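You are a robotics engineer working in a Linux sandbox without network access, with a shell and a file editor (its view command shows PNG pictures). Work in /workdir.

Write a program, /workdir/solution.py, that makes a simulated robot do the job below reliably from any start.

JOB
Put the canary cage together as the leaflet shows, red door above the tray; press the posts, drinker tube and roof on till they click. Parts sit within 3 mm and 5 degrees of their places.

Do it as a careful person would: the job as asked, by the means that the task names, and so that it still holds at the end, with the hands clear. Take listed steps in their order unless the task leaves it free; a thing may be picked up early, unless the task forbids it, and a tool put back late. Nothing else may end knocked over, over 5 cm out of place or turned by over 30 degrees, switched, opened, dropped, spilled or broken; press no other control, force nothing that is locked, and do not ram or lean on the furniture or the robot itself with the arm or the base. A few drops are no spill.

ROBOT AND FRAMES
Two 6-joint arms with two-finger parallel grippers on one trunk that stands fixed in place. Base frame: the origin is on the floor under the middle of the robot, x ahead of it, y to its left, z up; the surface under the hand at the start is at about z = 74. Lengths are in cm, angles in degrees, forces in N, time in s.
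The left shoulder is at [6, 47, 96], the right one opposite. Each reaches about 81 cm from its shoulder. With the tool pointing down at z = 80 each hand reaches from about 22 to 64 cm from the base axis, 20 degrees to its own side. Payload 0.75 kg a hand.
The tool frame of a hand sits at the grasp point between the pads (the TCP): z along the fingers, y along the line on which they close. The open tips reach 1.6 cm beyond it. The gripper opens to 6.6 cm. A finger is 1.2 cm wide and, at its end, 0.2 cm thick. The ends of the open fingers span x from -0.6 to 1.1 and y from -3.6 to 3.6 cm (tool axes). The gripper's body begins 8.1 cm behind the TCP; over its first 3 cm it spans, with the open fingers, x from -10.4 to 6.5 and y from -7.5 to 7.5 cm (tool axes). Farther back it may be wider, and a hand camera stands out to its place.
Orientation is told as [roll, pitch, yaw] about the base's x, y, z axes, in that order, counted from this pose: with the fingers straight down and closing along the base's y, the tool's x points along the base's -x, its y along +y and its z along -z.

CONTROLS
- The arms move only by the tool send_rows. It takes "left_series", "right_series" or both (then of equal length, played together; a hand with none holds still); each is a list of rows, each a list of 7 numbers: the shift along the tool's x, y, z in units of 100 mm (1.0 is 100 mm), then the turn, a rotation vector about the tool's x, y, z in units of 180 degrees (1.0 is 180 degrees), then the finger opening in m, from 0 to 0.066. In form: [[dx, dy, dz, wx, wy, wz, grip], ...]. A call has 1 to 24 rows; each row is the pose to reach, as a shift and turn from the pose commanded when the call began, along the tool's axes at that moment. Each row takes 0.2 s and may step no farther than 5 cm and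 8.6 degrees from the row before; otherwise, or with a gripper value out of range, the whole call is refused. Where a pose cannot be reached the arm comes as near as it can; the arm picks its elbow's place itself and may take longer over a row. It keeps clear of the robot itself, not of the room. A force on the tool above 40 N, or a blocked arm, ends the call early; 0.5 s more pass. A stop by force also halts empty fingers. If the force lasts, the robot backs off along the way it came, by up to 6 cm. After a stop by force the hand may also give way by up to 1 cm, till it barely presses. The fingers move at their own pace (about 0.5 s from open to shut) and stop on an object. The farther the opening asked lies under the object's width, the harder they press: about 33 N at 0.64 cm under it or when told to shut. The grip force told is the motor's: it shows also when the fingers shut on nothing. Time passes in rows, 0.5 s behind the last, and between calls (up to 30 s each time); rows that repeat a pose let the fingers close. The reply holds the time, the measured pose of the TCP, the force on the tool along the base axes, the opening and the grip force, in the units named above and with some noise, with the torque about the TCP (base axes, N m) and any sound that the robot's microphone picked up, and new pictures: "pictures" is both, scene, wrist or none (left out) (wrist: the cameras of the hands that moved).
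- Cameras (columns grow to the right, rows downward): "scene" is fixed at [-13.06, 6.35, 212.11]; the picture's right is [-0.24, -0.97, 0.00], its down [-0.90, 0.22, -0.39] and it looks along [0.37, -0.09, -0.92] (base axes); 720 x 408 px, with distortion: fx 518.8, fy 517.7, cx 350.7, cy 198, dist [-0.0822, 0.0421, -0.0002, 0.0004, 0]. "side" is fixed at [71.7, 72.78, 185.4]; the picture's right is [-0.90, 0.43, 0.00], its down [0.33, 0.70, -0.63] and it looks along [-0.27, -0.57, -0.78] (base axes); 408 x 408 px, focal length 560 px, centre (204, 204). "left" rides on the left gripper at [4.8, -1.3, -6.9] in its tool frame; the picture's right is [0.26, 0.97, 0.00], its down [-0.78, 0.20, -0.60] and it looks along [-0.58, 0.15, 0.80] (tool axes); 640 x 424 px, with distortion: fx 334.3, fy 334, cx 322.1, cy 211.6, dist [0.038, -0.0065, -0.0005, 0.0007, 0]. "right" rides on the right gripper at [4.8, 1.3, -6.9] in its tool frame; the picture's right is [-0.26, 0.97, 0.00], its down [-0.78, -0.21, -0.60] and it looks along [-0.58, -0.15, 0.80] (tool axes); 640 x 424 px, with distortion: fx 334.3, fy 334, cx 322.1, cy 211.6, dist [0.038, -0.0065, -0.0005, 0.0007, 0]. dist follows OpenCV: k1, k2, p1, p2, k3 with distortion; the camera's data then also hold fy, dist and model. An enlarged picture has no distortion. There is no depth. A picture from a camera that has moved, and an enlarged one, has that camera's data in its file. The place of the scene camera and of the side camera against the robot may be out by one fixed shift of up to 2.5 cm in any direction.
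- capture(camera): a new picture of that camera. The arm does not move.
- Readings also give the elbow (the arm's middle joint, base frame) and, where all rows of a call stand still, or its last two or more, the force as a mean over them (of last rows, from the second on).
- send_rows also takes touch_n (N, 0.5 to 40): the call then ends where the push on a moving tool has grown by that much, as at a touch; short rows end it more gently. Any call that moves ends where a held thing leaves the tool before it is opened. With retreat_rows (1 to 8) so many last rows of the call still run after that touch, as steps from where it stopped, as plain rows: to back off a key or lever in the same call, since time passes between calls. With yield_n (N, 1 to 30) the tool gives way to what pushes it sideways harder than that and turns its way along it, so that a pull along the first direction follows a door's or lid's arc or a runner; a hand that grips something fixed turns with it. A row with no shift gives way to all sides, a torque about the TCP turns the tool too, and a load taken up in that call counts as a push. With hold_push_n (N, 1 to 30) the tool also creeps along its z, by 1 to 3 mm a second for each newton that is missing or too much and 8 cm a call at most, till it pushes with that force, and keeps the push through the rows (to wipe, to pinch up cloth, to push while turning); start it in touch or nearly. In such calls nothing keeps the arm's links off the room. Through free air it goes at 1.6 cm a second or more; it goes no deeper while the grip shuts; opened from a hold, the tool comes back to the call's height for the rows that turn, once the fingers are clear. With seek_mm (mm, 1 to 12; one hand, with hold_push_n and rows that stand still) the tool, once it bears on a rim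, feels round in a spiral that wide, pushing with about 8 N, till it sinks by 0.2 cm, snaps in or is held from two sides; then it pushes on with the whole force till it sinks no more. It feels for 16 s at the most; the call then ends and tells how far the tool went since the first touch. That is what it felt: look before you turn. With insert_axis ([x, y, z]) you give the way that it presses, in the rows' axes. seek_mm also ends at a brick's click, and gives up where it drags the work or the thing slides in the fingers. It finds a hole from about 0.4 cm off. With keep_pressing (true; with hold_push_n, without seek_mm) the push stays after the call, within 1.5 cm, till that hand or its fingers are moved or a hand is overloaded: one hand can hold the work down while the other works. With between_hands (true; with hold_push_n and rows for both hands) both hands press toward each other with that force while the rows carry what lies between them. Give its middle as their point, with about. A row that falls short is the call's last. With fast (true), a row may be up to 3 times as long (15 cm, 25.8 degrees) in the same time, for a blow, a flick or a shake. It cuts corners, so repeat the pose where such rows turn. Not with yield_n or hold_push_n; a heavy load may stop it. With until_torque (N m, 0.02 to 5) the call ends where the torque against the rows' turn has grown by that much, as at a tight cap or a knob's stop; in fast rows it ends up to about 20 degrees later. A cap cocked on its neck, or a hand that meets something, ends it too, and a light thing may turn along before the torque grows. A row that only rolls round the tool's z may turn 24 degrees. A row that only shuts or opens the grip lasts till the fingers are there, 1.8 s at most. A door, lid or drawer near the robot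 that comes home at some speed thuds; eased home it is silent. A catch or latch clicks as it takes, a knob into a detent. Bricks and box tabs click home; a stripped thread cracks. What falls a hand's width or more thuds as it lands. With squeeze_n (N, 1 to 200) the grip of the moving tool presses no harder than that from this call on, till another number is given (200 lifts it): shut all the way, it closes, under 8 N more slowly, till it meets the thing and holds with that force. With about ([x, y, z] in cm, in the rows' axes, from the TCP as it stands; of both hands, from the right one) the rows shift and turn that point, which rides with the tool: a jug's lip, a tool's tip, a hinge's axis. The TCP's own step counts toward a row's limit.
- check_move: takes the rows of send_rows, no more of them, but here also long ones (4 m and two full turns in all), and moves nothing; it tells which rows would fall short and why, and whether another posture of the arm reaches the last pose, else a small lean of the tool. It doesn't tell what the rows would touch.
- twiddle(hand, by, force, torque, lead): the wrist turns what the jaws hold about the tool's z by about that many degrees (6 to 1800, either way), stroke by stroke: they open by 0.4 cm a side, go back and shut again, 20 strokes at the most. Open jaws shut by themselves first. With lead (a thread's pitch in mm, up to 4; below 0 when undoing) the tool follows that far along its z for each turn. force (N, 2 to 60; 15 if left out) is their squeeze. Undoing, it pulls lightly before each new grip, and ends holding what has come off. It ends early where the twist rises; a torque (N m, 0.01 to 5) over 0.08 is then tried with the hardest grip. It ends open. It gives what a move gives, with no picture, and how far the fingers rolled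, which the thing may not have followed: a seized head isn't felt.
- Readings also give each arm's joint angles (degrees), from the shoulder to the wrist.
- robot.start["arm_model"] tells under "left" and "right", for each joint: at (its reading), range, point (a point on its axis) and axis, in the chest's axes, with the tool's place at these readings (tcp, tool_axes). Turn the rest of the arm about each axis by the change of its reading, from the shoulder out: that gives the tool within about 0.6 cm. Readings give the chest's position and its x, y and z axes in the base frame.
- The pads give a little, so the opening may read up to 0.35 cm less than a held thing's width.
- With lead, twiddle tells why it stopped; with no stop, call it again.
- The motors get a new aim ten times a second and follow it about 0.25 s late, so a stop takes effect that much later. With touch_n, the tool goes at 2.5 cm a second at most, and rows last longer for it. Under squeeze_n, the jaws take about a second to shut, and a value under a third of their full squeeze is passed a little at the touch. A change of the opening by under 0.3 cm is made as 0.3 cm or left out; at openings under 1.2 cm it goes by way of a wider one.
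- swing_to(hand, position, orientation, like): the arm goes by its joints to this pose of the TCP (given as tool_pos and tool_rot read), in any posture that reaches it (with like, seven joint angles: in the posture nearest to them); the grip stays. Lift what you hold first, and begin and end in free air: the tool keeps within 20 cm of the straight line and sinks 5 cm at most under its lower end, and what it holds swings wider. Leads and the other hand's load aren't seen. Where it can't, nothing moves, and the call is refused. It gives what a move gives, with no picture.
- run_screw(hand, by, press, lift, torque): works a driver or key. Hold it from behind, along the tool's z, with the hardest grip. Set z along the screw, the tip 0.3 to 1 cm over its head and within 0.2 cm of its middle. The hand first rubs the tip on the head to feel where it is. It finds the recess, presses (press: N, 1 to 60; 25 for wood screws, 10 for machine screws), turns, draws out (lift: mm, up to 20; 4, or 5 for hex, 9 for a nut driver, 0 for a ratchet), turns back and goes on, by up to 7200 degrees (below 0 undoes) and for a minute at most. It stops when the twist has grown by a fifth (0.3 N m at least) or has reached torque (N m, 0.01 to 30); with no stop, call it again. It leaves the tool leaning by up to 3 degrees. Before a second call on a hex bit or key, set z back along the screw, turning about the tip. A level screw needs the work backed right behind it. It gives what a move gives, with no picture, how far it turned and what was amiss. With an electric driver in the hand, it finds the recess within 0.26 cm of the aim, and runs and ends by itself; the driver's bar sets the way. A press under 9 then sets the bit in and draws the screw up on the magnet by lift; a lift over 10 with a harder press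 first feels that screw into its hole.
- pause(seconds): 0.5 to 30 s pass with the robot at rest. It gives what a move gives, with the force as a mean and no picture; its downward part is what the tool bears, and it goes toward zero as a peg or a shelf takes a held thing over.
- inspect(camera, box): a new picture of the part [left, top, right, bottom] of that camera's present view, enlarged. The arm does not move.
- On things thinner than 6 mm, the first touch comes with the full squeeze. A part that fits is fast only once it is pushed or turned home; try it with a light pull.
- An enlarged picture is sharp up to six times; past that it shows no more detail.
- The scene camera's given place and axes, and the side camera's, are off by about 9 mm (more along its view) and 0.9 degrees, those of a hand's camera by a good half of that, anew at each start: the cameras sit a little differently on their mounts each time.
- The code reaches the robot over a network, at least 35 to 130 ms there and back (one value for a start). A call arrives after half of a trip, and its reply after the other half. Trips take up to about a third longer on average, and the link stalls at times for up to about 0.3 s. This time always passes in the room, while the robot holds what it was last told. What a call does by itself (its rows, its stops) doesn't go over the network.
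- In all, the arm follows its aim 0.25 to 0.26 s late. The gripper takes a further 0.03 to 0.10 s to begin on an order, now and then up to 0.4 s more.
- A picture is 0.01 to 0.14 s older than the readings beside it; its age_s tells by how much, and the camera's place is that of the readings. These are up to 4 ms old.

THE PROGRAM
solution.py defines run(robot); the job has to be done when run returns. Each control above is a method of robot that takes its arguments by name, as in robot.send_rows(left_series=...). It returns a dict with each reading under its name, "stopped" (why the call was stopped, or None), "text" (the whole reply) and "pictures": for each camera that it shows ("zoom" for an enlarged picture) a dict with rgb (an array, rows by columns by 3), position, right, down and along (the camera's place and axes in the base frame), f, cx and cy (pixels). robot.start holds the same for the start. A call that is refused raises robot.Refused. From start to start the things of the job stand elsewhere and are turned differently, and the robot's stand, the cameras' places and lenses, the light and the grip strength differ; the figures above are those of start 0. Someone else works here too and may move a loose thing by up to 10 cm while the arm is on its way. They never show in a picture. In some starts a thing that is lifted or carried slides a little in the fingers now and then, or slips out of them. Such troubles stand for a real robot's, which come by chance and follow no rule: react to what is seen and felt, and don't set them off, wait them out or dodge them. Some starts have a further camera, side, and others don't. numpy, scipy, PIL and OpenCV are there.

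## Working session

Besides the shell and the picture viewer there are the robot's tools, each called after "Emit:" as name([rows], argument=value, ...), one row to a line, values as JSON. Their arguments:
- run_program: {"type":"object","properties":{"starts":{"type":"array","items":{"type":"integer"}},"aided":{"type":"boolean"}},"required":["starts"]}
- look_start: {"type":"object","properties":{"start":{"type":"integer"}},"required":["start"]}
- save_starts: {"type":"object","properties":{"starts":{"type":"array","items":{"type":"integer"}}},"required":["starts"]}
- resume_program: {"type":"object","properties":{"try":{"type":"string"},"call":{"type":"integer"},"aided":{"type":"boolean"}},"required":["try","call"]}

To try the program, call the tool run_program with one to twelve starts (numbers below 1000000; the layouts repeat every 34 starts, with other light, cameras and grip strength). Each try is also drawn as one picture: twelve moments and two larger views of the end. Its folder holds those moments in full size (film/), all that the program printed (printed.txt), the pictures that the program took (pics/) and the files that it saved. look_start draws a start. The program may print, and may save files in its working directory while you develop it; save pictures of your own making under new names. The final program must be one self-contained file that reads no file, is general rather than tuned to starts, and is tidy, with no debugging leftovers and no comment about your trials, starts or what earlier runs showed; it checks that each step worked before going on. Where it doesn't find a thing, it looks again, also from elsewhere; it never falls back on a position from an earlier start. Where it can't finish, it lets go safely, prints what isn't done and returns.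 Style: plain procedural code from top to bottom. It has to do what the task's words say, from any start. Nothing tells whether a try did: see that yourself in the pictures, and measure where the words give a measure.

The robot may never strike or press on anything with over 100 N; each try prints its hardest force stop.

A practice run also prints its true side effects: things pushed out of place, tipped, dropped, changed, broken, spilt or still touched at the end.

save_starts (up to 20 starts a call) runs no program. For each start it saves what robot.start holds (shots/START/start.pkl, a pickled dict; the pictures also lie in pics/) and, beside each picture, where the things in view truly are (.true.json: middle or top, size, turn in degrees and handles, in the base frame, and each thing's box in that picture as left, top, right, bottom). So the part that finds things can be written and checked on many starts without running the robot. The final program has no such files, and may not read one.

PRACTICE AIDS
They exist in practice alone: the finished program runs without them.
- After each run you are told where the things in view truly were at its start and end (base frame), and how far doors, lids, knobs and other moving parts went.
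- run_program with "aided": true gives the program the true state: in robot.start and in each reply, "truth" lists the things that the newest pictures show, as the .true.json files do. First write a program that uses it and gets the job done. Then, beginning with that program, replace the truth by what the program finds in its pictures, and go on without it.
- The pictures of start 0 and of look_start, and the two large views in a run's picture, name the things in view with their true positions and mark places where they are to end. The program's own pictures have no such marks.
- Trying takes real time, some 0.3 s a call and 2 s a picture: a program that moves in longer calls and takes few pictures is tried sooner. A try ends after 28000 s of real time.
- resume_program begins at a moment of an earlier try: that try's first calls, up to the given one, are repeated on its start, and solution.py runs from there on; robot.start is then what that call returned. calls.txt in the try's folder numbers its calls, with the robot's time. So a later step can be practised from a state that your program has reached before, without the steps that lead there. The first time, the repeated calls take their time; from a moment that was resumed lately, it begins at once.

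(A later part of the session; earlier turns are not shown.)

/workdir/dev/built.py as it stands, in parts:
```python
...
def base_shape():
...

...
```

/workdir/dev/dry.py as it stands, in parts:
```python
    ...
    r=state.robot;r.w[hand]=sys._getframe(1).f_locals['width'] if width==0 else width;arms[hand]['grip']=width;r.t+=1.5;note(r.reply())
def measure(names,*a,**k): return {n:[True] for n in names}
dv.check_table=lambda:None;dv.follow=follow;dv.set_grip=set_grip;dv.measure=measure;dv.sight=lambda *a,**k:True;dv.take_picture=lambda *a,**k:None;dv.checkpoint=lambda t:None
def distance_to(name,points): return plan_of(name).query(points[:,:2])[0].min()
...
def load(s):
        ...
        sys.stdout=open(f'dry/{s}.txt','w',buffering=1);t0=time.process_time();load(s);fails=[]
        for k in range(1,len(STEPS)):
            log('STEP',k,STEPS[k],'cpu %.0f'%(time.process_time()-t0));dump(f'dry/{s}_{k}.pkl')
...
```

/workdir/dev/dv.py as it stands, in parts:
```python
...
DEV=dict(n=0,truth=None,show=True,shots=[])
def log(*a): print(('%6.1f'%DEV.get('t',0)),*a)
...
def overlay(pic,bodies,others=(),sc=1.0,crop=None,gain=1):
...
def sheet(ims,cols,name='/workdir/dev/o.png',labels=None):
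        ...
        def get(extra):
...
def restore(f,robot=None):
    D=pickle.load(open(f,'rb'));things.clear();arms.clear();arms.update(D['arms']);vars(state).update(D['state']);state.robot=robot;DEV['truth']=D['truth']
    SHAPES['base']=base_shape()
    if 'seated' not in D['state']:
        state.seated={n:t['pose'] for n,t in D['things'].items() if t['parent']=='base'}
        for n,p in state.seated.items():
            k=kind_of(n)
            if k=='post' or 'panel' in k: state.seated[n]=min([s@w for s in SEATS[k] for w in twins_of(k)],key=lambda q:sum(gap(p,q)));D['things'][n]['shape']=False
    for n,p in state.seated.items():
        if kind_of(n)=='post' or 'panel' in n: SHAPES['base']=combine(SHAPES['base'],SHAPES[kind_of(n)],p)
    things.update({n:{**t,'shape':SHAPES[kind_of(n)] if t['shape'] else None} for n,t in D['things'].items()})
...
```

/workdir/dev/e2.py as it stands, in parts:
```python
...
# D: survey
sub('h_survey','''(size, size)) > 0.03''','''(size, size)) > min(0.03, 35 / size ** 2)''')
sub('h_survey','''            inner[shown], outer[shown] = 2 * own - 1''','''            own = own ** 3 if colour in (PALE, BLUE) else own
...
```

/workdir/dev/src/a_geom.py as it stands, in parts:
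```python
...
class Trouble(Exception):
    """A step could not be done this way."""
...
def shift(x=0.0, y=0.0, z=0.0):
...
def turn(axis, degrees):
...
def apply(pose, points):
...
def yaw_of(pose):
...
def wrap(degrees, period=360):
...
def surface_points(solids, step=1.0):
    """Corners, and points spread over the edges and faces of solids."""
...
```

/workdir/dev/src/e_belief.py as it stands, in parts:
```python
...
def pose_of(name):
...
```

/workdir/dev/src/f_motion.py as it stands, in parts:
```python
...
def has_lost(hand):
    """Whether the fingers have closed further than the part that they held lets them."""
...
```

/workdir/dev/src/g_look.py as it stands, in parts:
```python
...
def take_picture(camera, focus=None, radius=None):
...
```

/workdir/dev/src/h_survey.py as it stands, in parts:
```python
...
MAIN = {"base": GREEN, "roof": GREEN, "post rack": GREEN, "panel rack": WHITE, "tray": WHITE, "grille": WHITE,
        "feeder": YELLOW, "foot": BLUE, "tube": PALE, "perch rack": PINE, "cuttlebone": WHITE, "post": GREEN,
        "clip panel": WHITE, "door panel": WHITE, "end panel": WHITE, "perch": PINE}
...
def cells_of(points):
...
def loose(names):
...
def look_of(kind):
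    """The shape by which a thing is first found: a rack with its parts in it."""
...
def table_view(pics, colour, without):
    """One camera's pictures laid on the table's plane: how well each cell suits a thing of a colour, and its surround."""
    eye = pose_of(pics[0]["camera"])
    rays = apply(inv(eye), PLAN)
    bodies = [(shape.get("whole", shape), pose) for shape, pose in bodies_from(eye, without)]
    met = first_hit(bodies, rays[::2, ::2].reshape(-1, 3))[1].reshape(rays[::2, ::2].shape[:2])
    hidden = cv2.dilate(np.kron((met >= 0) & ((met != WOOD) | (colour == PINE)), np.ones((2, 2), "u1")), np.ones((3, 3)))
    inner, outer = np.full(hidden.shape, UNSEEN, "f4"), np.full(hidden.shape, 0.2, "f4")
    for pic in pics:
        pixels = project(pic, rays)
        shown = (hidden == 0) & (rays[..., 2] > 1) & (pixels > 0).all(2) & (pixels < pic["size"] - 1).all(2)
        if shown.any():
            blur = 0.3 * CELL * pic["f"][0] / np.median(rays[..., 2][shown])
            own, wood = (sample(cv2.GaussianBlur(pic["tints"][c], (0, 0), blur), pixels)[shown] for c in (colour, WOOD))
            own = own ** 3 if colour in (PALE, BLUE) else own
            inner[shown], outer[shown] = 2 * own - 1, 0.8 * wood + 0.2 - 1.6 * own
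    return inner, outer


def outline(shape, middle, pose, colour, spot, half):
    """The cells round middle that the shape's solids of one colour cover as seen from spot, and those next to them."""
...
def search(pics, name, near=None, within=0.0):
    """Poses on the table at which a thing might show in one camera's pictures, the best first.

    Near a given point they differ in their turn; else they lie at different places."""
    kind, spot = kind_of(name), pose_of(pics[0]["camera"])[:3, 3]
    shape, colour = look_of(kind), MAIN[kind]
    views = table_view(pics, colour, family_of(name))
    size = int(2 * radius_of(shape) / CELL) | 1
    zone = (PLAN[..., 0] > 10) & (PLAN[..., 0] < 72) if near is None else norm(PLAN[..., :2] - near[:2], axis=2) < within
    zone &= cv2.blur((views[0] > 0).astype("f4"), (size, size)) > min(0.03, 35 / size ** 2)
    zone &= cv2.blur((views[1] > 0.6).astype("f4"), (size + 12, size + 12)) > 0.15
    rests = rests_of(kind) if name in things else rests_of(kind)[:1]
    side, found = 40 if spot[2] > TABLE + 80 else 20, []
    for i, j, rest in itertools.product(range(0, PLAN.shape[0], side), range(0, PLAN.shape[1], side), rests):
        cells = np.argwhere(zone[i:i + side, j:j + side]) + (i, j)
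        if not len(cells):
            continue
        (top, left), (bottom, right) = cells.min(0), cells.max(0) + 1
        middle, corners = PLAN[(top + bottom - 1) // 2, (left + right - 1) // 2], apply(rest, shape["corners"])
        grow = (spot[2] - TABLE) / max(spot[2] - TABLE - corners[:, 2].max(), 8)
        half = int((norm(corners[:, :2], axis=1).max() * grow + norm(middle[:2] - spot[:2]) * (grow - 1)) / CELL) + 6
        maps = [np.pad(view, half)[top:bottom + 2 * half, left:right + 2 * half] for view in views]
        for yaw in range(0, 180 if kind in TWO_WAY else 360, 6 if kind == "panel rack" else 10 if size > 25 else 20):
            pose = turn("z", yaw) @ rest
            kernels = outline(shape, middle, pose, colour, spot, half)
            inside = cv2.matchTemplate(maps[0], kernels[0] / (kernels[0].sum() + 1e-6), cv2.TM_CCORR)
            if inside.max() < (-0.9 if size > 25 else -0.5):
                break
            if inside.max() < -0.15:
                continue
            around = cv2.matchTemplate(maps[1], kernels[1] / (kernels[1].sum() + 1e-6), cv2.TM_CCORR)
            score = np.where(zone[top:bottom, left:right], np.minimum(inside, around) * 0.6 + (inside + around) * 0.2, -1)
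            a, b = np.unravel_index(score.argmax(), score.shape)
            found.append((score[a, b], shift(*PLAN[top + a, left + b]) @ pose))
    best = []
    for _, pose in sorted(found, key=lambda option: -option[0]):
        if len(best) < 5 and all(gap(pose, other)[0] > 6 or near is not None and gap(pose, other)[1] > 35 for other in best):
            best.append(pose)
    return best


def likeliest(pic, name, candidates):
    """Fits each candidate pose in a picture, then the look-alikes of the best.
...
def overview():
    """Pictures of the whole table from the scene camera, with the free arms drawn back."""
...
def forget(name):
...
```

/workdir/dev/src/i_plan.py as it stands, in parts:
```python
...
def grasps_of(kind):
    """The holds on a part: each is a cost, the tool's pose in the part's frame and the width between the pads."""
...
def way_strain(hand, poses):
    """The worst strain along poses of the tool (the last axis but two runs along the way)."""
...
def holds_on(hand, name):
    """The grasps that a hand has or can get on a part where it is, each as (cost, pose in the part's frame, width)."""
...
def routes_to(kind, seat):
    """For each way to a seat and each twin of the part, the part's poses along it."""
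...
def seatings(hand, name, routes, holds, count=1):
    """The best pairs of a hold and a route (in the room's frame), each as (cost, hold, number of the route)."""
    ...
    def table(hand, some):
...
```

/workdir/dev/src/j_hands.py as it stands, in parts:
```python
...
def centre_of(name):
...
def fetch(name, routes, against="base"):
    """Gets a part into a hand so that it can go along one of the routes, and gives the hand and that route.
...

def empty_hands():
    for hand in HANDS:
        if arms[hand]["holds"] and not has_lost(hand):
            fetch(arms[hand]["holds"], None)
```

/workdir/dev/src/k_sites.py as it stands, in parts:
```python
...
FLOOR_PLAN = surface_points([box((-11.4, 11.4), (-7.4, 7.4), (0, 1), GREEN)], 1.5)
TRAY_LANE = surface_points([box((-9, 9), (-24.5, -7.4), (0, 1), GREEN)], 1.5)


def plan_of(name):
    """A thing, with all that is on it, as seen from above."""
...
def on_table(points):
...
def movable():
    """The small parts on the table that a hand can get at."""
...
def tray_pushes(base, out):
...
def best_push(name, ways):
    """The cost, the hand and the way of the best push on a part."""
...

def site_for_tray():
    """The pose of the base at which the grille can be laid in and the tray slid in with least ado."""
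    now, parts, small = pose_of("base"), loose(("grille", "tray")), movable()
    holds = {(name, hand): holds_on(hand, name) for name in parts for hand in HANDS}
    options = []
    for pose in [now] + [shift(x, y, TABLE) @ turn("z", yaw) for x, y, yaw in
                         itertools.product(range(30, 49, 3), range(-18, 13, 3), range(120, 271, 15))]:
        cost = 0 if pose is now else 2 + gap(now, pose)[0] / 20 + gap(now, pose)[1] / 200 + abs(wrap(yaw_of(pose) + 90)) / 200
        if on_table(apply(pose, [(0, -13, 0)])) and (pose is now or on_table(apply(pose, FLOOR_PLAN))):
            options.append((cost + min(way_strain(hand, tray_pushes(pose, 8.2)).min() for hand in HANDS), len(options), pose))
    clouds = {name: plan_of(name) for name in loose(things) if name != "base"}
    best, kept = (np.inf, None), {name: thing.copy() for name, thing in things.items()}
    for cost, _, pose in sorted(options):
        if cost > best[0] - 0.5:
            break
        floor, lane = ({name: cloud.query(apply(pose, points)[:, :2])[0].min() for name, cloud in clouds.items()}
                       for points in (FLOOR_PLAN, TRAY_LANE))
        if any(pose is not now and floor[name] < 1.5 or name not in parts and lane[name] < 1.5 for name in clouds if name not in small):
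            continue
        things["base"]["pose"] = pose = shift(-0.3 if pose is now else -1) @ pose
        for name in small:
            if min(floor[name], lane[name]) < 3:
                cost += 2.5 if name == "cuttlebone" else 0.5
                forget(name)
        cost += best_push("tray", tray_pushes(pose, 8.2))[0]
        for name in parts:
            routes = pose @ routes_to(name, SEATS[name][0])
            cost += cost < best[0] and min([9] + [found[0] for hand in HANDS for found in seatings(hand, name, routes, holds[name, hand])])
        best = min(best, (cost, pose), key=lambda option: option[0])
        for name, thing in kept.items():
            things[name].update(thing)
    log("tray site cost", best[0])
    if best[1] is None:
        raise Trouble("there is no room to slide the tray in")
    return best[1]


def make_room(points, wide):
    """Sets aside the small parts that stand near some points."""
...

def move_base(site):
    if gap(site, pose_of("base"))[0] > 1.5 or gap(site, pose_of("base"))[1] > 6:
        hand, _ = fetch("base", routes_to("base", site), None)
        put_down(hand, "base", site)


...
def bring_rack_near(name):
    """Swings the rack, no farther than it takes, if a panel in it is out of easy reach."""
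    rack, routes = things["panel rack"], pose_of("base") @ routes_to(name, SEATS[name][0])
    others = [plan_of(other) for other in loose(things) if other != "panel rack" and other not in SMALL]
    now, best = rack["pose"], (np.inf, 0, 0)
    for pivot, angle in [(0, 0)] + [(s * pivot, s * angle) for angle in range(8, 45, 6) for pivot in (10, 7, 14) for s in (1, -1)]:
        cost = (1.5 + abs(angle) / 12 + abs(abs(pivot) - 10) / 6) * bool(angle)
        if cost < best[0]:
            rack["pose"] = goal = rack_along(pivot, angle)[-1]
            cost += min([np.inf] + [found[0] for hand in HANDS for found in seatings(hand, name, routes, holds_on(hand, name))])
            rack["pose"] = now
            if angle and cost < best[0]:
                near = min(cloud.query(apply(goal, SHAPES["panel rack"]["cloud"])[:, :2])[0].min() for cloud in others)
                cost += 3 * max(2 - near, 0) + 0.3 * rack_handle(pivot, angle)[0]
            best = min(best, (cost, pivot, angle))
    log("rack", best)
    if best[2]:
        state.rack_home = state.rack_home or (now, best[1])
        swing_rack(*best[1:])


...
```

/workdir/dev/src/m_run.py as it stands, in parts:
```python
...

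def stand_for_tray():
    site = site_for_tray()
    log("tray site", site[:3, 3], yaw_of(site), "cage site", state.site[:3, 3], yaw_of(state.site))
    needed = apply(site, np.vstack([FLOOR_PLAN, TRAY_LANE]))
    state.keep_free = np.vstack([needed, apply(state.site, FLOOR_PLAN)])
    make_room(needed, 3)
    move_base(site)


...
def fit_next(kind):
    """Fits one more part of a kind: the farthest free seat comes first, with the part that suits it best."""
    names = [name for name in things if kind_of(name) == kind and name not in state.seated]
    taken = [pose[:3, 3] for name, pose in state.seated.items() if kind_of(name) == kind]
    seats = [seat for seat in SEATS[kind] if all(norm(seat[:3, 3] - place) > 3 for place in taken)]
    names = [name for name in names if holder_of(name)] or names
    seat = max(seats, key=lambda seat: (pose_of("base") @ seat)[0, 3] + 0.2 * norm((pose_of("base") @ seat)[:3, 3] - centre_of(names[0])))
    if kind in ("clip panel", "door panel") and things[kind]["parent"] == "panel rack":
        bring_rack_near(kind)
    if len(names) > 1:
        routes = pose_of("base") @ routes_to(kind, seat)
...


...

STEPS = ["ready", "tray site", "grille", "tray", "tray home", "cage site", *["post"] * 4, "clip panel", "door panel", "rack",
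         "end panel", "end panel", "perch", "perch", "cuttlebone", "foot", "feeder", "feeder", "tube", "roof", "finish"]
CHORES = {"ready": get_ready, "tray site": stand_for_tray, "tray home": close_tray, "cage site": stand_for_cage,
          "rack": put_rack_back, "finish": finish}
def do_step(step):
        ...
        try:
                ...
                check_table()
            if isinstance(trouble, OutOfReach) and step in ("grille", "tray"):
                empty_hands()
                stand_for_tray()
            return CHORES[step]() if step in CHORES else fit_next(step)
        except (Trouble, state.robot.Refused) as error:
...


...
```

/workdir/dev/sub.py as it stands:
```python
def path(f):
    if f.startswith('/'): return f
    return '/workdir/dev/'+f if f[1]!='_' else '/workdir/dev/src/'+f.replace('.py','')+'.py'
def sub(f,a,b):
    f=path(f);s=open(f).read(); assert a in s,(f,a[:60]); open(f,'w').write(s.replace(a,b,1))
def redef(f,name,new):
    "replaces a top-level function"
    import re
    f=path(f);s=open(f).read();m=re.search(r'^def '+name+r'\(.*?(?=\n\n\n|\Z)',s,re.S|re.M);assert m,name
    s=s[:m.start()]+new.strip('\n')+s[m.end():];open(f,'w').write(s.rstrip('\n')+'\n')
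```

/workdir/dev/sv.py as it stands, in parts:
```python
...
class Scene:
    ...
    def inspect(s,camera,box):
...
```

```bash
cd /workdir/dev; cat > e3.py <<'EOF'
from sub import *
sub('k_sites','''        things["base"]["pose"] = pose = shift(-0.3 if pose is now else -1) @ pose
''','''        things["base"]["pose"] = nearer = shift(-0.3 if pose is now else -1) @ pose
''')
sub('k_sites','''        cost += best_push("tray", tray_pushes(pose, 8.2))[0]
        for name in parts:
            routes = pose @ routes_to(name, SEATS[name][0])
            cost += cost < best[0] and min([9] + [found[0] for hand in HANDS for found in seatings(hand, name, routes, holds[name, hand])])
''','''        cost += best_push("tray", tray_pushes(nearer, 8.2))[0]
        for name in parts:
            if cost < best[0]:
                direct = seating_cost(name, holds[name])
                cost += direct if direct < 7 else min(direct, 7 + seating_cost(name, dict.fromkeys(HANDS, grasps_of(name))))
''')
sub('k_sites','''    holds = {(name, hand): holds_on(hand, name) for name in parts for hand in HANDS}
''','''    holds = {name: {hand: holds_on(hand, name) for hand in HANDS} for name in parts}
''')
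sub('k_sites','''def site_for_tray():''','''def seating_cost(name, holds):
    """What it costs at the least to bring a part to its seat with one of the holds that each hand has on it."""
    routes = pose_of("base") @ routes_to(name, SEATS[name][0])
    return min([np.inf] + [found[0] for hand in HANDS for found in seatings(hand, name, routes, holds[hand])])


def site_for_tray():''')
sub('k_sites','''slid in with least ado."""''','''slid in with least ado, and some room to spare."""''')
sub('k_sites','''    rack, routes = things["panel rack"], pose_of("base") @ routes_to(name, SEATS[name][0])
''','''    rack = things["panel rack"]
''')
sub('k_sites','''min([np.inf] + [found[0] for hand in HANDS for found in seatings(hand, name, routes, holds_on(hand, name))])''','''seating_cost(name, {hand: holds_on(hand, name) for hand in HANDS})''')
sub('k_sites','''def move_base(site):
    if gap(site, pose_of("base"))[0] > 1.5 or gap(site, pose_of("base"))[1] > 6:''','''def move_base(site, within):
    if np.greater(gap(site, pose_of("base")), (within, 4 * within)).any():''')
sub('m_run','''    make_room(needed, 3)
    move_base(site)''','''    make_room(needed, 3)
    move_base(site, 0.7)''')
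sub('m_run','''7)
    move_base(site)''','''7)
    move_base(site, 1.5)''')
sub('m_run','''        try:
            if arms[hand]["holds"] and not has_lost(hand):
                fetch(arms[hand]["holds"], None)
            park''','''        try:
            empty_hands()
            park''')
sub('dv.py','''    SHAPES['base']=base_shape()
''','''    SHAPES['base']=base_shape()
    if 'faint' not in D['state']:
        state.faint,state.rack_home=set(),None
        if hasattr(state,'done'): state.done+=(state.done>3)+(state.done>10)
    for t in D['things'].values(): t['votes']=float(np.ptp(t['votes'])) if np.ndim(t['votes']) else t['votes']
''')
sub('dry.py','''def measure(names,*a,**k): return {n:[True] for n in names}''','''def measure(names,*a,**k): return {n:[True] for n in names}
dv.find_again=None''')
EOF
python e3.py; (timeout 570 python dry.py 18,30,1 > d1.txt 2>&1 &  timeout 570 python dry.py 23,15,25 > d2.txt 2>&1; wait); cat d1.txt d2.txt; grep -h "rack \|tray site" dry/{18,30,1,23,15,25}.txt | grep -v STEP
```

```text
18 cpu 200 t 756 grips 29 []
30 cpu 91 t 0 grips 0 ['1 tray site: there is no room to slide the tray in']
1 cpu 166 t 703 grips 27 []
23 cpu 173 t 746 grips 28 []
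15 cpu 179 t 667 grips 25 []
25 cpu 148 t 761 grips 29 []
   0.0 tray site cost 5.985751684021056
   0.0 tray site [39. -3. 74.] -149.99999999999997 cage site [34. -2. 74.] -90.0
 285.2 rack (np.float64(5.449789641046152), 10, 32)
 352.2 rack (np.float64(0.27), 0, 0)
 384.0 rack back (np.float64(5.512747116339986), np.float64(32.000000000000014))
 401.4 rack back (np.float64(0.558432895696693), np.float64(3.2000006948408557))
 401.4 rack back (np.float64(0.558432895696693), np.float64(3.2000006948408557))
   0.0 tray site cost inf
tray site: there is no room to slide the tray in; trying again
   0.0 tray site cost inf
tray site: there is no room to slide the tray in; trying again
   0.0 tray site cost inf
tray site: there is no room to slide the tray in; trying again
   0.0 tray site cost inf
tray site: there is no room to slide the tray in; trying again
   0.0 tray site cost inf
   0.0 tray site cost 5.536859166478072
   0.0 tray site [ 44.98 -12.65  73.98] -93.57004010963018 cage site [34. -2. 74.] -90.0
 264.6 rack (np.float64(2.5416666666666665), 10, 8)
 305.0 rack (np.float64(0.27), 0, 0)
 338.0 rack back (np.float64(1.3951294748825032), np.float64(7.999999999999981))
 338.0 rack back (np.float64(1.3951294748825032), np.float64(7.999999999999981))
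 338.0 rack back (np.float64(1.3951294748825032), np.float64(7.999999999999981))
   0.0 tray site cost 5.894645543333527
   0.0 tray site [42. -3. 74.] -165.00000000000003 cage site [34.  4. 74.] -90.0
 292.2 rack (np.float64(3.6561149208651624), 10, 20)
 332.8 rack (np.float64(0.35970972461913997), 0, 0)
 356.2 rack back (np.float64(3.472963553338607), np.float64(19.999999999999993))
 372.0 rack back (np.float64(0.34904812874567454), np.float64(2.0000000000004943))
 372.0 rack back (np.float64(0.34904812874567454), np.float64(2.0000000000004943))
   0.0 tray site cost 3.8839074850735384
   0.0 tray site [ 36.   -19.51  73.97] 171.1942002150316 cage site [34. -2. 74.] -90.0
 249.0 rack (np.float64(3.097425414575507), 10, 14)
 292.4 rack (np.float64(0.27172326376244316), 0, 0)
 320.4 rack back (np.float64(2.4373868681029482), np.float64(14.000000000000027))
 320.4 rack back (np.float64(2.4373868681029482), np.float64(14.000000000000027))
 320.4 rack back (np.float64(2.4373868681029482), np.float64(14.000000000000027))
   0.0 tray site cost 5.56619098101594
   0.0 tray site [48. -9. 74.] -120.00000000000001 cage site [34.  0. 74.] -90.0
 302.4 rack (np.float64(3.559685283468615), 10, 20)
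 339.6 rack (np.float64(0.27432207128368247), 0, 0)
 362.6 rack back (np.float64(3.472963553338602), np.float64(20.000000000000068))
 378.2 rack back (np.float64(0.34904847254394494), np.float64(2.000001970119279))
 378.2 rack back (np.float64(0.34904847254394494), np.float64(2.000001970119279))
```

```bash
cd /workdir/dev; cat > plan.py <<'EOF'
from dry import *
def draw(extra=(),f='o.png'):
    S=8;im=np.full((80*S,130*S,3),255,'u1');P=lambda p:(int((65-p[1])*S),int((80-p[0])*S))
    for p in PLAN[::3,::3].reshape(-1,3)[(state.table[::3,::3]>0).ravel()]: cv2.circle(im,P(p),0,(200,220,240))
    cv2.line(im,P((DECK_EDGE,65)),P((DECK_EDGE,-65)),(0,0,0))
    for n,t in things.items():
        if t['shape']:
            for p in apply(pose_of(n),t['shape']['fine']): cv2.circle(im,P(p),0,(90,90,90))
            if t['parent'] is None: cv2.putText(im,n,P(centre_of(n)),0,.45,(0,0,255))
    for p in state.clutter: cv2.circle(im,P(p),1,(0,150,0))
    for e in extra:
        for p in e: cv2.circle(im,P(p),1,(255,0,0))
    for x in range(10,80,10): cv2.putText(im,str(x),P((x,64)),0,.4,(0,0,0))
    for y in range(-60,61,10): cv2.putText(im,str(y),P((2,y)),0,.4,(0,0,0))
    cv2.imwrite(f,im)
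EOF
cat > t1.py <<'EOF'
from plan import *
load(30);draw()
now=pose_of('base');small=movable();parts=('grille','tray');clouds={n:plan_of(n) for n in loose(things) if n!='base'}
holds={n:{h:holds_on(h,n) for h in HANDS} for n in parts};print(small,now[:2,3],yaw_of(now))
kept={n:t.copy() for n,t in things.items()}
for pose in [now]+[shift(x,y,TABLE)@turn('z',yaw) for x,y,yaw in itertools.product(range(30,49,3),range(-18,13,3),range(120,271,15))]:
    if not(on_table(apply(pose,[(0,-13,0)])) and (pose is now or on_table(apply(pose,FLOOR_PLAN)))): continue
    st=min(way_strain(h,tray_pushes(pose,8.2)).min() for h in HANDS)
    floor,lane=({n:c.query(apply(pose,pts)[:,:2])[0].min() for n,c in clouds.items()} for pts in (FLOOR_PLAN,TRAY_LANE))
    if st==np.inf or any(pose is not now and floor[n]<1.5 or n not in parts and lane[n]<1.5 for n in clouds if n not in small): continue
    for n in small:
        if min(floor[n],lane[n])<3: forget(n)
    o=[]
    for d in (0,-1):
        things['base']['pose']=shift(d)@pose
        o+=[best_push('tray',tray_pushes(pose_of('base'),8.2))[0]]+[seating_cost(n,holds[n]) for n in parts]
    print(pose[:2,3],round(yaw_of(pose)),np.array(o))
    for n,t in kept.items(): things[n].update(t)
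EOF
time python t1.py
```

```text
['cuttlebone', 'foot', 'tube', 'feeder 1', 'feeder 2'] [40.1   3.73] -92.3460586667567
[40.1   3.73] -92 [ inf 0.45  inf  inf 0.45  inf]
[39. -3.] -90 [ inf 0.45  inf  inf 0.45  inf]
[39.  0.] -90 [ inf 0.49  inf  inf 0.45  inf]
[39.  3.] -90 [ inf 0.45  inf  inf 0.45  inf]
[42. -3.] -90 [2.23 0.45 4.37 1.43 0.45  inf]
[42.  0.] -105 [1.2  0.63 3.72 1.2  0.63  inf]
[42.  0.] -90 [0.31 0.63 3.72 1.2  0.63  inf]
[42.  3.] -105 [1.2  0.45 3.72 1.2  0.45  inf]
[42.  3.] -90 [0.31 0.45 3.72 1.2  0.45  inf]
[42.  6.] -105 [1.2  0.45 3.72 1.2  0.45  inf]
real	0m16.088s
user	0m18.624s
sys	0m0.132s
```

View /workdir/dev/o.png

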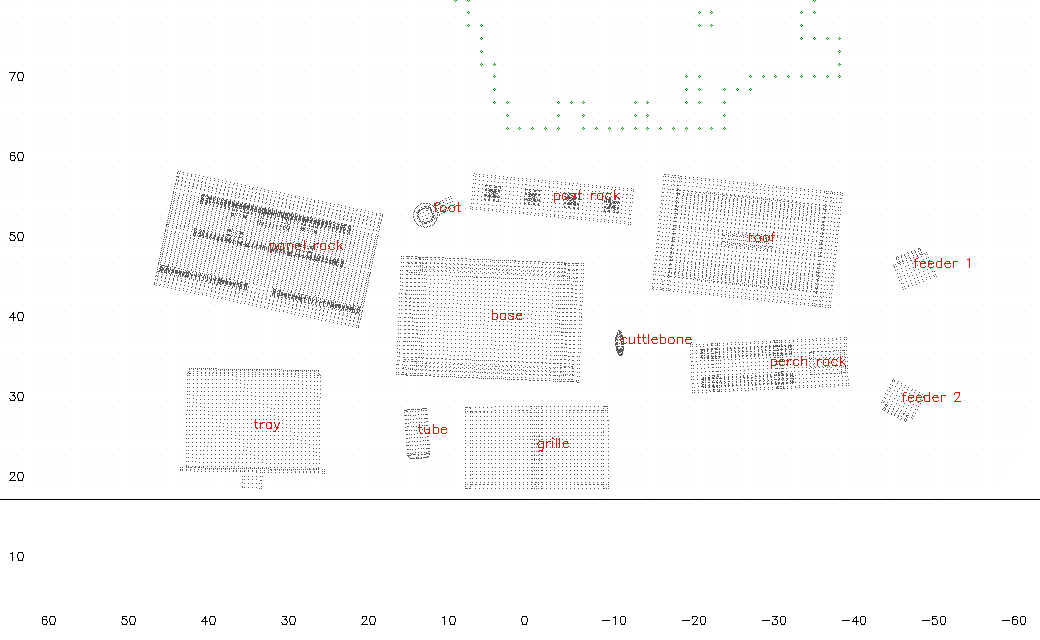

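```bash
cd /workdir/dev; cat > e4.py <<'EOF'
from sub import *
redef('k_sites','site_for_tray','''
def cost_at(pose, name, holds):
    """What it would cost to put the grille or the tray in, with the base at a pose."""
    things["base"]["pose"] = pose
    cost = best_push(name, tray_pushes(pose, 8.2))[0] if name == "tray" else 0
    direct = seating_cost(name, holds) if cost < np.inf else 0
    return cost + (direct if direct < 7 else min(direct, 7 + seating_cost(name, dict.fromkeys(HANDS, grasps_of(name)))))


def site_for(name):
    """The pose of the base at which the grille or the tray goes in with least ado, if possible with room to spare."""
    now, small, holds = pose_of("base"), movable(), {hand: holds_on(hand, name) for hand in HANDS}
    options = []
    for pose in [now] + [shift(x, y, TABLE) @ turn("z", yaw) for x, y, yaw in
                         itertools.product(range(30, 49, 3), range(-18, 13, 3), range(120, 271, 15))]:
        cost = 0 if pose is now else 2 + gap(now, pose)[0] / 20 + gap(now, pose)[1] / 200 + abs(wrap(yaw_of(pose) + 90)) / 200
        if name == "tray":
            cost += min(way_strain(hand, tray_pushes(pose, 8.2)).min() for hand in HANDS)
        if (name != "tray" or on_table(apply(pose, [(0, -13, 0)]))) and (pose is now or on_table(apply(pose, FLOOR_PLAN))):
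            options.append((cost, len(options), pose))
    clouds = {other: plan_of(other) for other in loose(things) if other != "base"}
    best, kept = (np.inf, None), {other: thing.copy() for other, thing in things.items()}
    for cost, _, pose in sorted(options):
        if cost > best[0] - 0.5:
            break
        floor, near = ({other: cloud.query(apply(pose, points)[:, :2])[0].min() for other, cloud in clouds.items()}
                       for points in (FLOOR_PLAN, ROOM_FOR[name]))
        if pose is not now and floor.get(name, 9) < 1.5 or any(near[other] < 1.5 for other in clouds if other not in (name, *small)):
            continue
        for other in small:
            if near[other] < 3:
                cost += 2.5 if other == "cuttlebone" else 0.5
                forget(other)
        more = cost_at(pose, name, holds)
        if cost + more < best[0] and pose is not now:
            more = min(cost_at(shift(-1) @ pose, name, holds), more + 6)
        best = min(best, (cost + more, pose), key=lambda option: option[0])
        for other, thing in kept.items():
            things[other].update(thing)
    log("site cost", name, best[0])
    if best[1] is None:
        raise Trouble(f"there is no room to put the {name} in")
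    return best[1]
''')
sub('k_sites','''TRAY_LANE = surface_points([box((-9, 9), (-24.5, -7.4), (0, 1), GREEN)], 1.5)
''','''ROOM_FOR = {"grille": FLOOR_PLAN, "tray": np.vstack([FLOOR_PLAN, surface_points([box((-9, 9), (-24.5, -7.4), (0, 1), GREEN)], 1.5)])}
''')
redef('m_run','stand_for_tray','''
def stand_for(name):
    """Moves the base, if need be, to where the grille or the tray can be put in."""
    site = site_for(name)
    log("site", name, site[:3, 3], yaw_of(site), "moved", gap(site, pose_of("base")), "cage site", state.site[:3, 3])
    needed = apply(site, ROOM_FOR[name])
    state.keep_free = np.vstack([needed, apply(state.site, FLOOR_PLAN)])
    if name == "tray" or gap(site, pose_of("base"))[0] > 0:
        make_room(needed, 3)
    move_base(site, 0.7)
''')
sub('m_run','''["ready", "tray site", "grille", "tray", "tray home"''','''["ready", "grille", "tray", "tray home"''')
sub('m_run','''"tray site": stand_for_tray, ''','')
sub('m_run','''            if isinstance(trouble, OutOfReach) and step in ("grille", "tray"):
                empty_hands()
                stand_for_tray()
''','''            if isinstance(trouble, OutOfReach):
                empty_hands()
''')
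sub('m_run','''    if kind in ("clip panel", "door panel") and things[kind]["parent"] == "panel rack":
        bring_rack_near(kind)
''','''    if kind in ("grille", "tray") and not any(arm["holds"] == kind for arm in arms.values()):
        stand_for(kind)
    if kind in ("clip panel", "door panel") and things[kind]["parent"] == "panel rack":
        bring_rack_near(kind)
''')
sub('dv.py',"state.done+=(state.done>3)+(state.done>10)","state.done+=(state.done>10)-(state.done in (2,3))")
EOF
python e4.py; sed -n '/^def fit_next/,/^def check_table/p' src/m_run.py
```

```text
def fit_next(kind):
    """Fits one more part of a kind: the farthest free seat comes first, with the part that suits it best."""
    names = [name for name in things if kind_of(name) == kind and name not in state.seated]
    taken = [pose[:3, 3] for name, pose in state.seated.items() if kind_of(name) == kind]
    seats = [seat for seat in SEATS[kind] if all(norm(seat[:3, 3] - place) > 3 for place in taken)]
    names = [name for name in names if holder_of(name)] or names
    seat = max(seats, key=lambda seat: (pose_of("base") @ seat)[0, 3] + 0.2 * norm((pose_of("base") @ seat)[:3, 3] - centre_of(names[0])))
    if kind in ("grille", "tray") and not any(arm["holds"] == kind for arm in arms.values()):
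        stand_for(kind)
    if kind in ("clip panel", "door panel") and things[kind]["parent"] == "panel rack":
        bring_rack_near(kind)
    if len(names) > 1:
        routes = pose_of("base") @ routes_to(kind, seat)
        names.sort(key=lambda name: (plan_for(name, routes, 9.0 if kind == "end panel" else np.inf)["cost"], norm(centre_of(name) - routes[0, -1, :3, 3])))
    fit(names[0], seat)


def check_table():
```

```bash
cd /workdir/dev; python - <<'EOF'
from sub import *
sub('m_run','''and not any(arm["holds"] == kind for arm in arms.values()):''','''and things[kind]["parent"] is None:''')
sub('dry.py','for k in range(1,len(STEPS)):','for k in range(1,int(sys.argv[2]) if len(sys.argv)>2 else len(STEPS)):')
EOF
nohup python dry.py 30,0,1,2,3,4,5,6,7,8,9,10,11,12,13,14,15,16,17,18,19,20,21,22,23,24,25,26,27,28,29,31,32,33 5 > d1.txt 2>&1 &
nohup python sv.py > sv.txt 2>&1 &
sleep 570; cat d1.txt; cat sv.txt
```

```text
30 cpu 72 t 211 grips 8 []
0 cpu 91 t 210 grips 8 []
1 cpu 84 t 205 grips 8 []
2 cpu 70 t 180 grips 7 []
3 cpu 81 t 200 grips 8 []
4 cpu 78 t 189 grips 8 []
5 cpu 96 t 178 grips 7 []
026_start0 L0 eye [-13.   6. 210.] missing []    tube [18. -2.] roof [ 49. -37.] 30s
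026_start1 L1 eye [ 22. -27. 184.] missing []    tube [ 24. -15.] roof [ 55. -42.] 32s
026_start2 L2 eye [ 15. -20. 183.] missing []    tube [ 28. -19.] roof [ 52. -38.] 30s
026_start4 L4 eye [ 26. -13. 183.] missing ['tube']   tube[] tube  roof [ 60. -32.] 29s
026_start5 L5 eye [ 15. -17. 185.] missing []    tube [26. -7.] roof [ 53. -36.] 38s
026_start6 L6 eye [  2. -11. 195.] missing []    tube [ 35. -16.] roof [ 53. -35.] 35s
027_start0 L0 eye [-13.   6. 210.] missing []    tube [18. -2.] roof [ 49. -37.] 32s
027_start1 L1 eye [ 22. -27. 184.] missing []    tube [ 24. -15.] roof [ 55. -42.] 29s
027_start13 L13 eye [ 41.  -7. 185.] missing ['post rack']   pock[] pack[0.06, 0.48, 0.14, 0.1] cune[0.54] tube [51. 14.] roof [ 50. -30.] 40s
027_start15 L15 eye [ -4.   4. 214.] missing []    tube [27. -3.] roof [ 55. -46.] 28s
027_start18 L18 eye [  3. -28. 219.] missing []    tube [ 24. -17.] roof [ 55. -41.] 28s
027_start22 L22 eye [ 72.   3. 183.] missing ['post rack', 'tube']   pock[] tray[0.26, 0.73] tube[0.36, 0.36] tube  roof [ 48. -24.] 32s
027_start25 L25 eye [ -3. -46. 213.] missing []    tube [ 39. -15.] roof [ 63. -54.] 32s
027_start27 L27 eye [ 15.  -6. 184.] missing []    tube [41.  2.] roof [ 48. -38.] 31s
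027_start30 L30 eye [ 21. -34. 181.] missing []    tube [29. 14.] roof [ 50. -28.] 35s
027_start31 L31 eye [ 15. -18. 180.] missing []    tube [33.  7.] roof [ 59. -39.] 37s
```

```bash
cd /workdir/dev; cat > t1.py <<'EOF'
from sv import *
ims=[]
for run,name in (('027_start13','post rack'),('027_start22','post rack'),('026_start4','tube')):
    d='/workdir/runs/'+run;tr=load(d);R=state.robot;restore('sv/%s.pkl'%run,R);DEV['show']=False
    pics=overview();v=table_view(pics,MAIN[name],[])
    for x in (v[0],v[1]): ims.append(cv2.resize(cv2.cvtColor(np.clip((x[::-1,::-1]+1)*127,0,255).astype('u1'),cv2.COLOR_GRAY2BGR)[60:230,60:360],None,fx=1.5,fy=1.5))
    ims.append(cv2.resize(pics[0]['rgb'][:,:,::-1].astype('u1'),(450,255)))
    print([np.round(t['centre']) for t in tr if 'post' in t['name']])
sheet(ims,3)
EOF
python t1.py
```

```text
[array([53.,  6., 83.]), array([52.,  2., 83.]), array([52., -4., 83.])]
[array([54., 15., 83.]), array([54., 10., 83.]), array([54.,  5., 83.])]
[array([64.,  3., 83.]), array([65., -2., 83.]), array([66., -7., 83.])]
```

View /workdir/dev/o.png

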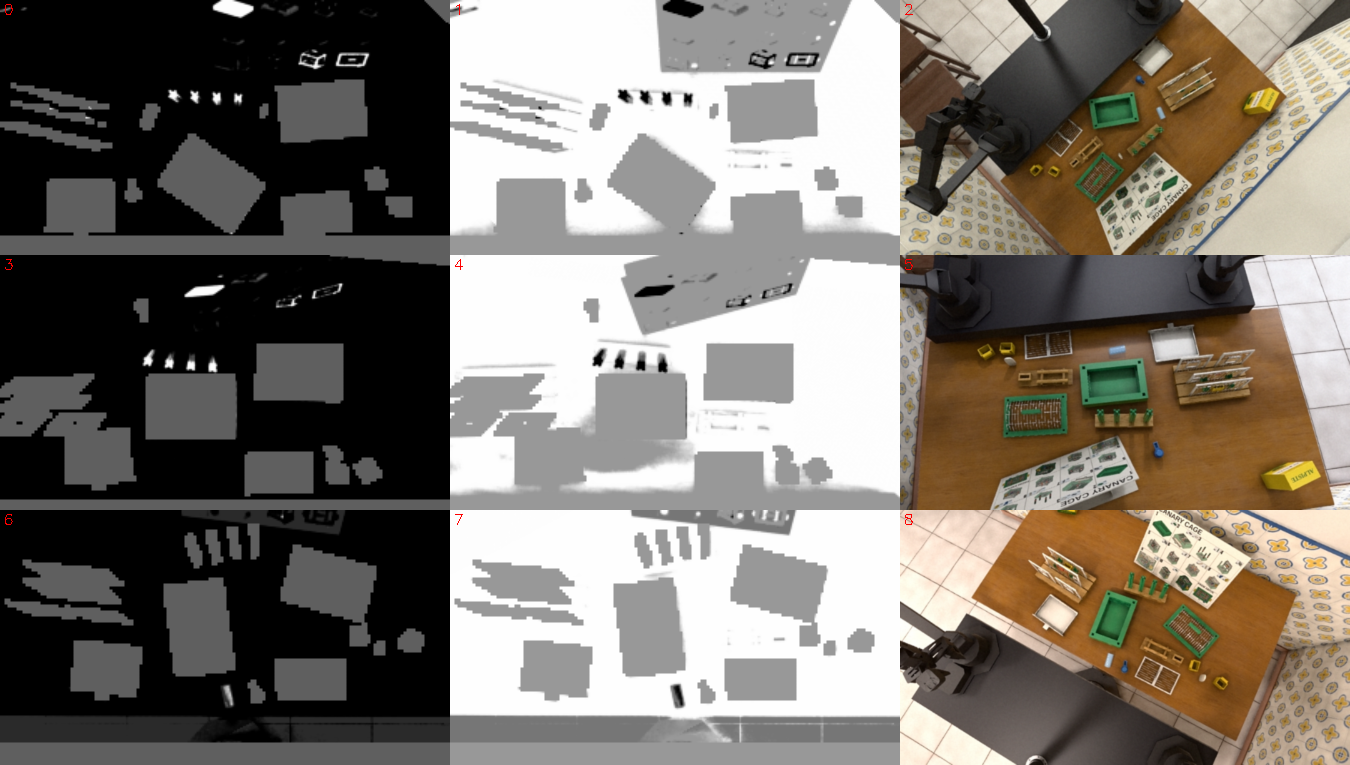

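```bash
cd /workdir/dev; cat > t1.py <<'EOF'
from sv import *
ims=[]
for run,name,c in (('027_start13','post rack',(52.3,-1)),('027_start22','post rack',(54,7.5))):
    d='/workdir/runs/'+run;tr=load(d);R=state.robot;restore('sv/%s.pkl'%run,R);DEV['show']=False
    pics=overview();v=table_view(pics,MAIN[name],[]);sp=pose_of('scene camera')[:3,3];shape=look_of(name)
    i,j=cells_of(np.array([c]))[0];half=45;maps=[x[i-half-10:i+half+11,j-half-10:j+half+11] for x in v]
    for yaw in (170,175,0,5,10):
        k=outline(shape,PLAN[i,j],turn('z',yaw),GREEN,sp,half);r=[cv2.matchTemplate(m,kk/kk.sum(),cv2.TM_CCORR) for m,kk in zip(maps,k)]
        print(yaw,'%.2f %.2f'%(r[0].max(),r[1].ravel()[r[0].argmax()]),k[0].sum(),(maps[0]>0).sum())
    ims+=[cv2.resize(cv2.cvtColor(np.clip(x*255,0,255).astype('u1'),cv2.COLOR_GRAY2BGR),None,fx=3,fy=3) for x in (k[0],(maps[0]+1)/2)]
    print([ (p[:2,3],round(yaw_of(p))) for p in search(pics,name)])
sheet(ims,4)
EOF
python t1.py
```

```text
170 -0.23 0.93 276.49536 119
175 -0.12 0.96 277.3712 119
0 -0.16 0.98 290.56155 119
5 -0.19 0.96 277.30576 119
10 -0.35 0.88 277.53442 119
[]
170 -0.09 0.59 330.5037 275
175 -0.14 0.63 333.9086 275
0 -0.16 0.66 324.95413 275
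5 -0.29 0.51 337.25043 275
10 -0.27 0.41 338.40015 275
[(array([52.8,  7.6]), 170)]
```

View /workdir/dev/o.png

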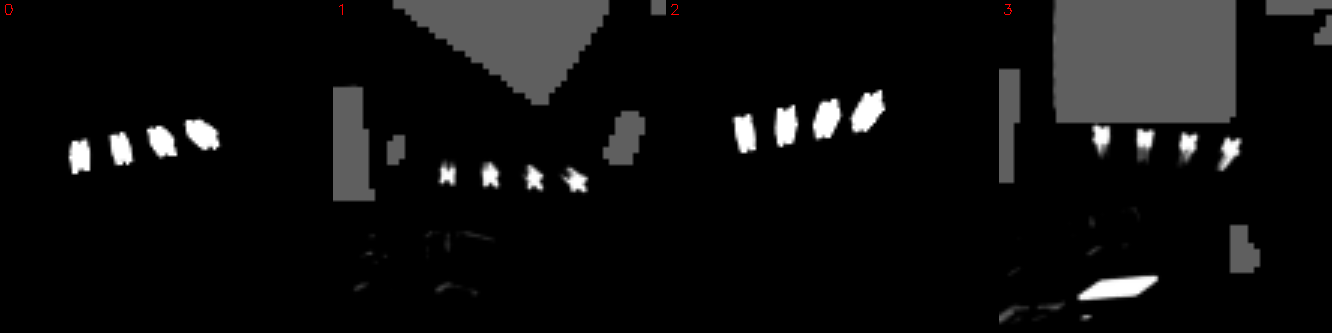

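```bash
cd /workdir/dev; python - <<'EOF'
from sub import *
sub('h_survey','own ** 3 if colour','own ** 2 if colour')
sub('h_survey','if inside.max() < -0.15:','if inside.max() < -0.4:')
EOF
cat sv.txt | tail -n +17; pkill -f sv.py; python sv.py "027_start(13|22)|026_start4"; cat d1.txt | tail -n +8
```

```text
027_start32 L32 eye [ 50. -21. 183.] missing ['post rack']   pock[] pack[0.13, 0.11, 0.05, 0.67] tube [22. -6.] roof [ 54. -30.] 42s
026_start4 L4 eye [ 26. -13. 183.] missing ['tube']   tube[] tube  roof [ 60. -32.] 38s
027_start13 L13 eye [ 41.  -7. 185.] missing []    tube [51. 14.] roof [ 50. -30.] 36s
027_start22 L22 eye [ 72.   3. 183.] missing ['tube']   tube[0.31, 0.31] tube  roof [ 48. -24.] 45s
6 cpu 94 t 175 grips 7 []
```

```bash
cd /workdir/dev; cat > t1.py <<'EOF'
from sv import *
ims=[]
for run,name,c in (('026_start4','tube',(25,-6)),('027_start22','tube',(25,3))):
    d='/workdir/runs/'+run;tr=load(d);R=state.robot;restore('sv/%s.pkl'%run,R);DEV['show']=False
    pics=overview();v=table_view(pics,MAIN[name],[])
    i,j=cells_of(np.array([c]))[0]
    ims+=[cv2.resize(cv2.cvtColor(np.clip((x[i-30:i+30,j-40:j+40][::-1,::-1]+1)*127,0,255).astype('u1'),cv2.COLOR_GRAY2BGR),None,fx=5,fy=5) for x in v]
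    p=take_picture('scene',(*c,74),14);ims.append(cv2.resize(p['rgb'][:,:,::-1].astype('u1'),(530,300)))
    for P in search(pics,name):
        print(run,P[:2,3],round(yaw_of(P)))
    L=np.log(p['rgb']+6);m=p['tints'][PALE]>.6;print(np.percentile((L[...,2]-L[...,0])[m],[10,50,90]) if m.any() else 0,m.sum())
sheet(ims,3)
EOF
python t1.py
```

```text
[0.14 0.2  0.88] 4786
027_start22 [23.63  9.94] 40
027_start22 [27.57  5.26] -140
[0.24 0.34 0.39] 3496
```

View /workdir/dev/o.png

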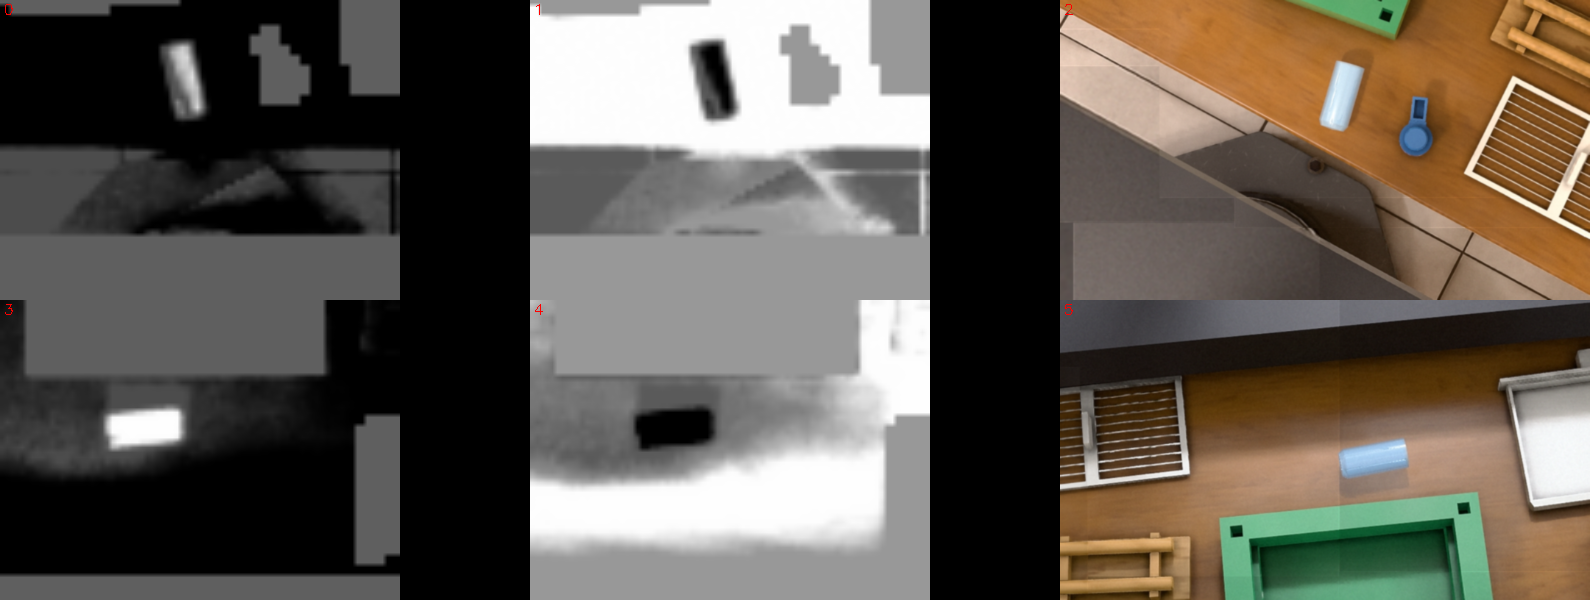

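```bash
cd /workdir/dev; python - <<'EOF'
from sub import *
sub('h_survey','(-0.9 if size > 25 else -0.5)','(-0.9 if size > 25 else -0.7)')
sub('h_survey','(size + 12, size + 12)) > 0.15','(max(size + 12, 55),) * 2) > 0.15')
EOF
timeout 560 python sv.py "027_start(22|32)|026_start4|028"; cat d1.txt | tail -n +9
```

```text
026_start4 L4 eye [ 26. -13. 183.] missing []    tube [33. -4.] roof [ 60. -32.] 36s
027_start22 L22 eye [ 72.   3. 183.] missing ['tube']   tube[0.32, 0.35] tube  roof [ 48. -24.] 37s
027_start32 L32 eye [ 50. -21. 182.] missing ['panel rack']   pack[0.13, 0.12, 0.05, 0.12] peck[0.35, 0.18, 0.25, 0.79] tube [22. -6.] roof [ 54. -30.] 51s
028_start100 L32 eye [  4. -26. 211.] missing []   pack[0.13, 0.65] tube [23. -7.] roof [ 56. -31.] 41s
028_start101 L33 eye [ 24. -25. 184.] missing []    tube [30. -8.] roof [ 56. -33.] 44s
028_start103 L1 eye [ -9.   3. 211.] missing []    tube [ 22. -14.] roof [ 53. -41.] 44s
028_start104 L2 eye [-12.   1. 212.] missing []    tube [ 29. -17.] roof [ 53. -36.] 49s
028_start105 L3 eye [ 15.   8. 180.] missing []    tube [24.  6.] roof [ 50. -36.] 47s
028_start106 L4 eye [ 11. -23. 217.] missing []    tube [33. -5.] roof [ 60. -32.] 38s
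028_start107 L5 eye [ -3. -33. 214.] missing []    tube [26. -8.] roof [ 53. -37.] 40s
028_start108 L6 eye [ 20. -18. 187.] missing []    tube [ 35. -17.] roof [ 52. -35.] 43s
028_start109 L7 eye [ 14. -55. 212.] missing []    tube [31. -5.] roof [ 57. -28.] 39s
7 cpu 79 t 175 grips 7 []
8 cpu 92 t 210 grips 8 []
9 cpu 62 t 170 grips 7 []
10 cpu 94 t 166 grips 7 []
11 cpu 100 t 206 grips 8 []
12 cpu 97 t 203 grips 8 []
13 cpu 85 t 216 grips 8 []
```

```bash
cd /workdir/dev; cat > t1.py <<'EOF'
from sv import *
import inspect
src=inspect.getsource(dv.search) if 0 else open('src/h_survey.py').read()
exec(re.search(r'^def search\(.*?(?=\n\n\n)',src,re.S|re.M)[0].replace('best.append(pose)','best.append(pose);print("  %.2f"%_,pose[:2,3],round(yaw_of(pose)))'),vars(dv))
ims=[]
for run,name,c,gone in (('027_start32','panel rack',(45,25),['grille','cuttlebone','tube','foot','feeder 1','feeder 2','perch rack','perch 1','perch 2']),('027_start22','tube',(25,3),[])):
    d='/workdir/runs/'+run;tr=load(d);R=state.robot;restore('sv/%s.pkl'%run,R);DEV['show']=False
    for g in gone: things.pop(g)
    pics=overview();v=table_view(pics,MAIN[name],[])
    ims+=[cv2.resize(cv2.cvtColor(np.clip((x[::-1,::-1]+1)*127,0,255).astype('u1'),cv2.COLOR_GRAY2BGR)[60:230,60:360],None,fx=1.5,fy=1.5) for x in v]
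    ims.append(cv2.resize(pics[0]['rgb'][:,:,::-1].astype('u1'),(450,255)))
    print(run);P=dv.search(pics,name)
    if name=='tube':
        for p in P[:2]:
            pic=take_picture('scene',apply(p,(0,0,3)),6.4);print('near');c=dv.search([pic],name,apply(p,(0,0,3)),3.0);f,s=likeliest(pic,name,[p]+c);print(f[:3,3],s)
            ims.append(cv2.resize(overlay(pic,[(SHAPES['tube'],inv(pose_of('scene camera'))@f)]),(450,255)))
sheet(ims,3)
EOF
python t1.py
```

```text
027_start32
  0.14 [70.4 -9.6] -132
  0.14 [ 70.4 -40.4] -78
  0.11 [71.6 63.2] -174
  0.10 [ 63.6 -17.6] -162
  0.08 [47.6 32.4] -90
027_start22
  0.11 [23.63  9.94] 40
  0.10 [27.57  5.26] -140
near
  0.09 [24.03  9.94] 40
  0.09 [27.57  5.66] -140
  0.08 [24.03  4.46] 140
  0.07 [27.97  9.14] -40
  0.06 [29.41  5.87] -100
[27.2   4.3  75.27] 0.3154037630307107
near
  0.09 [24.03  9.94] 40
  0.09 [27.57  5.66] -140
  0.08 [24.03  4.46] 140
  0.07 [27.97  9.14] -40
  0.06 [29.41  5.87] -100
[27.2   4.3  75.24] 0.31721453288851775
```

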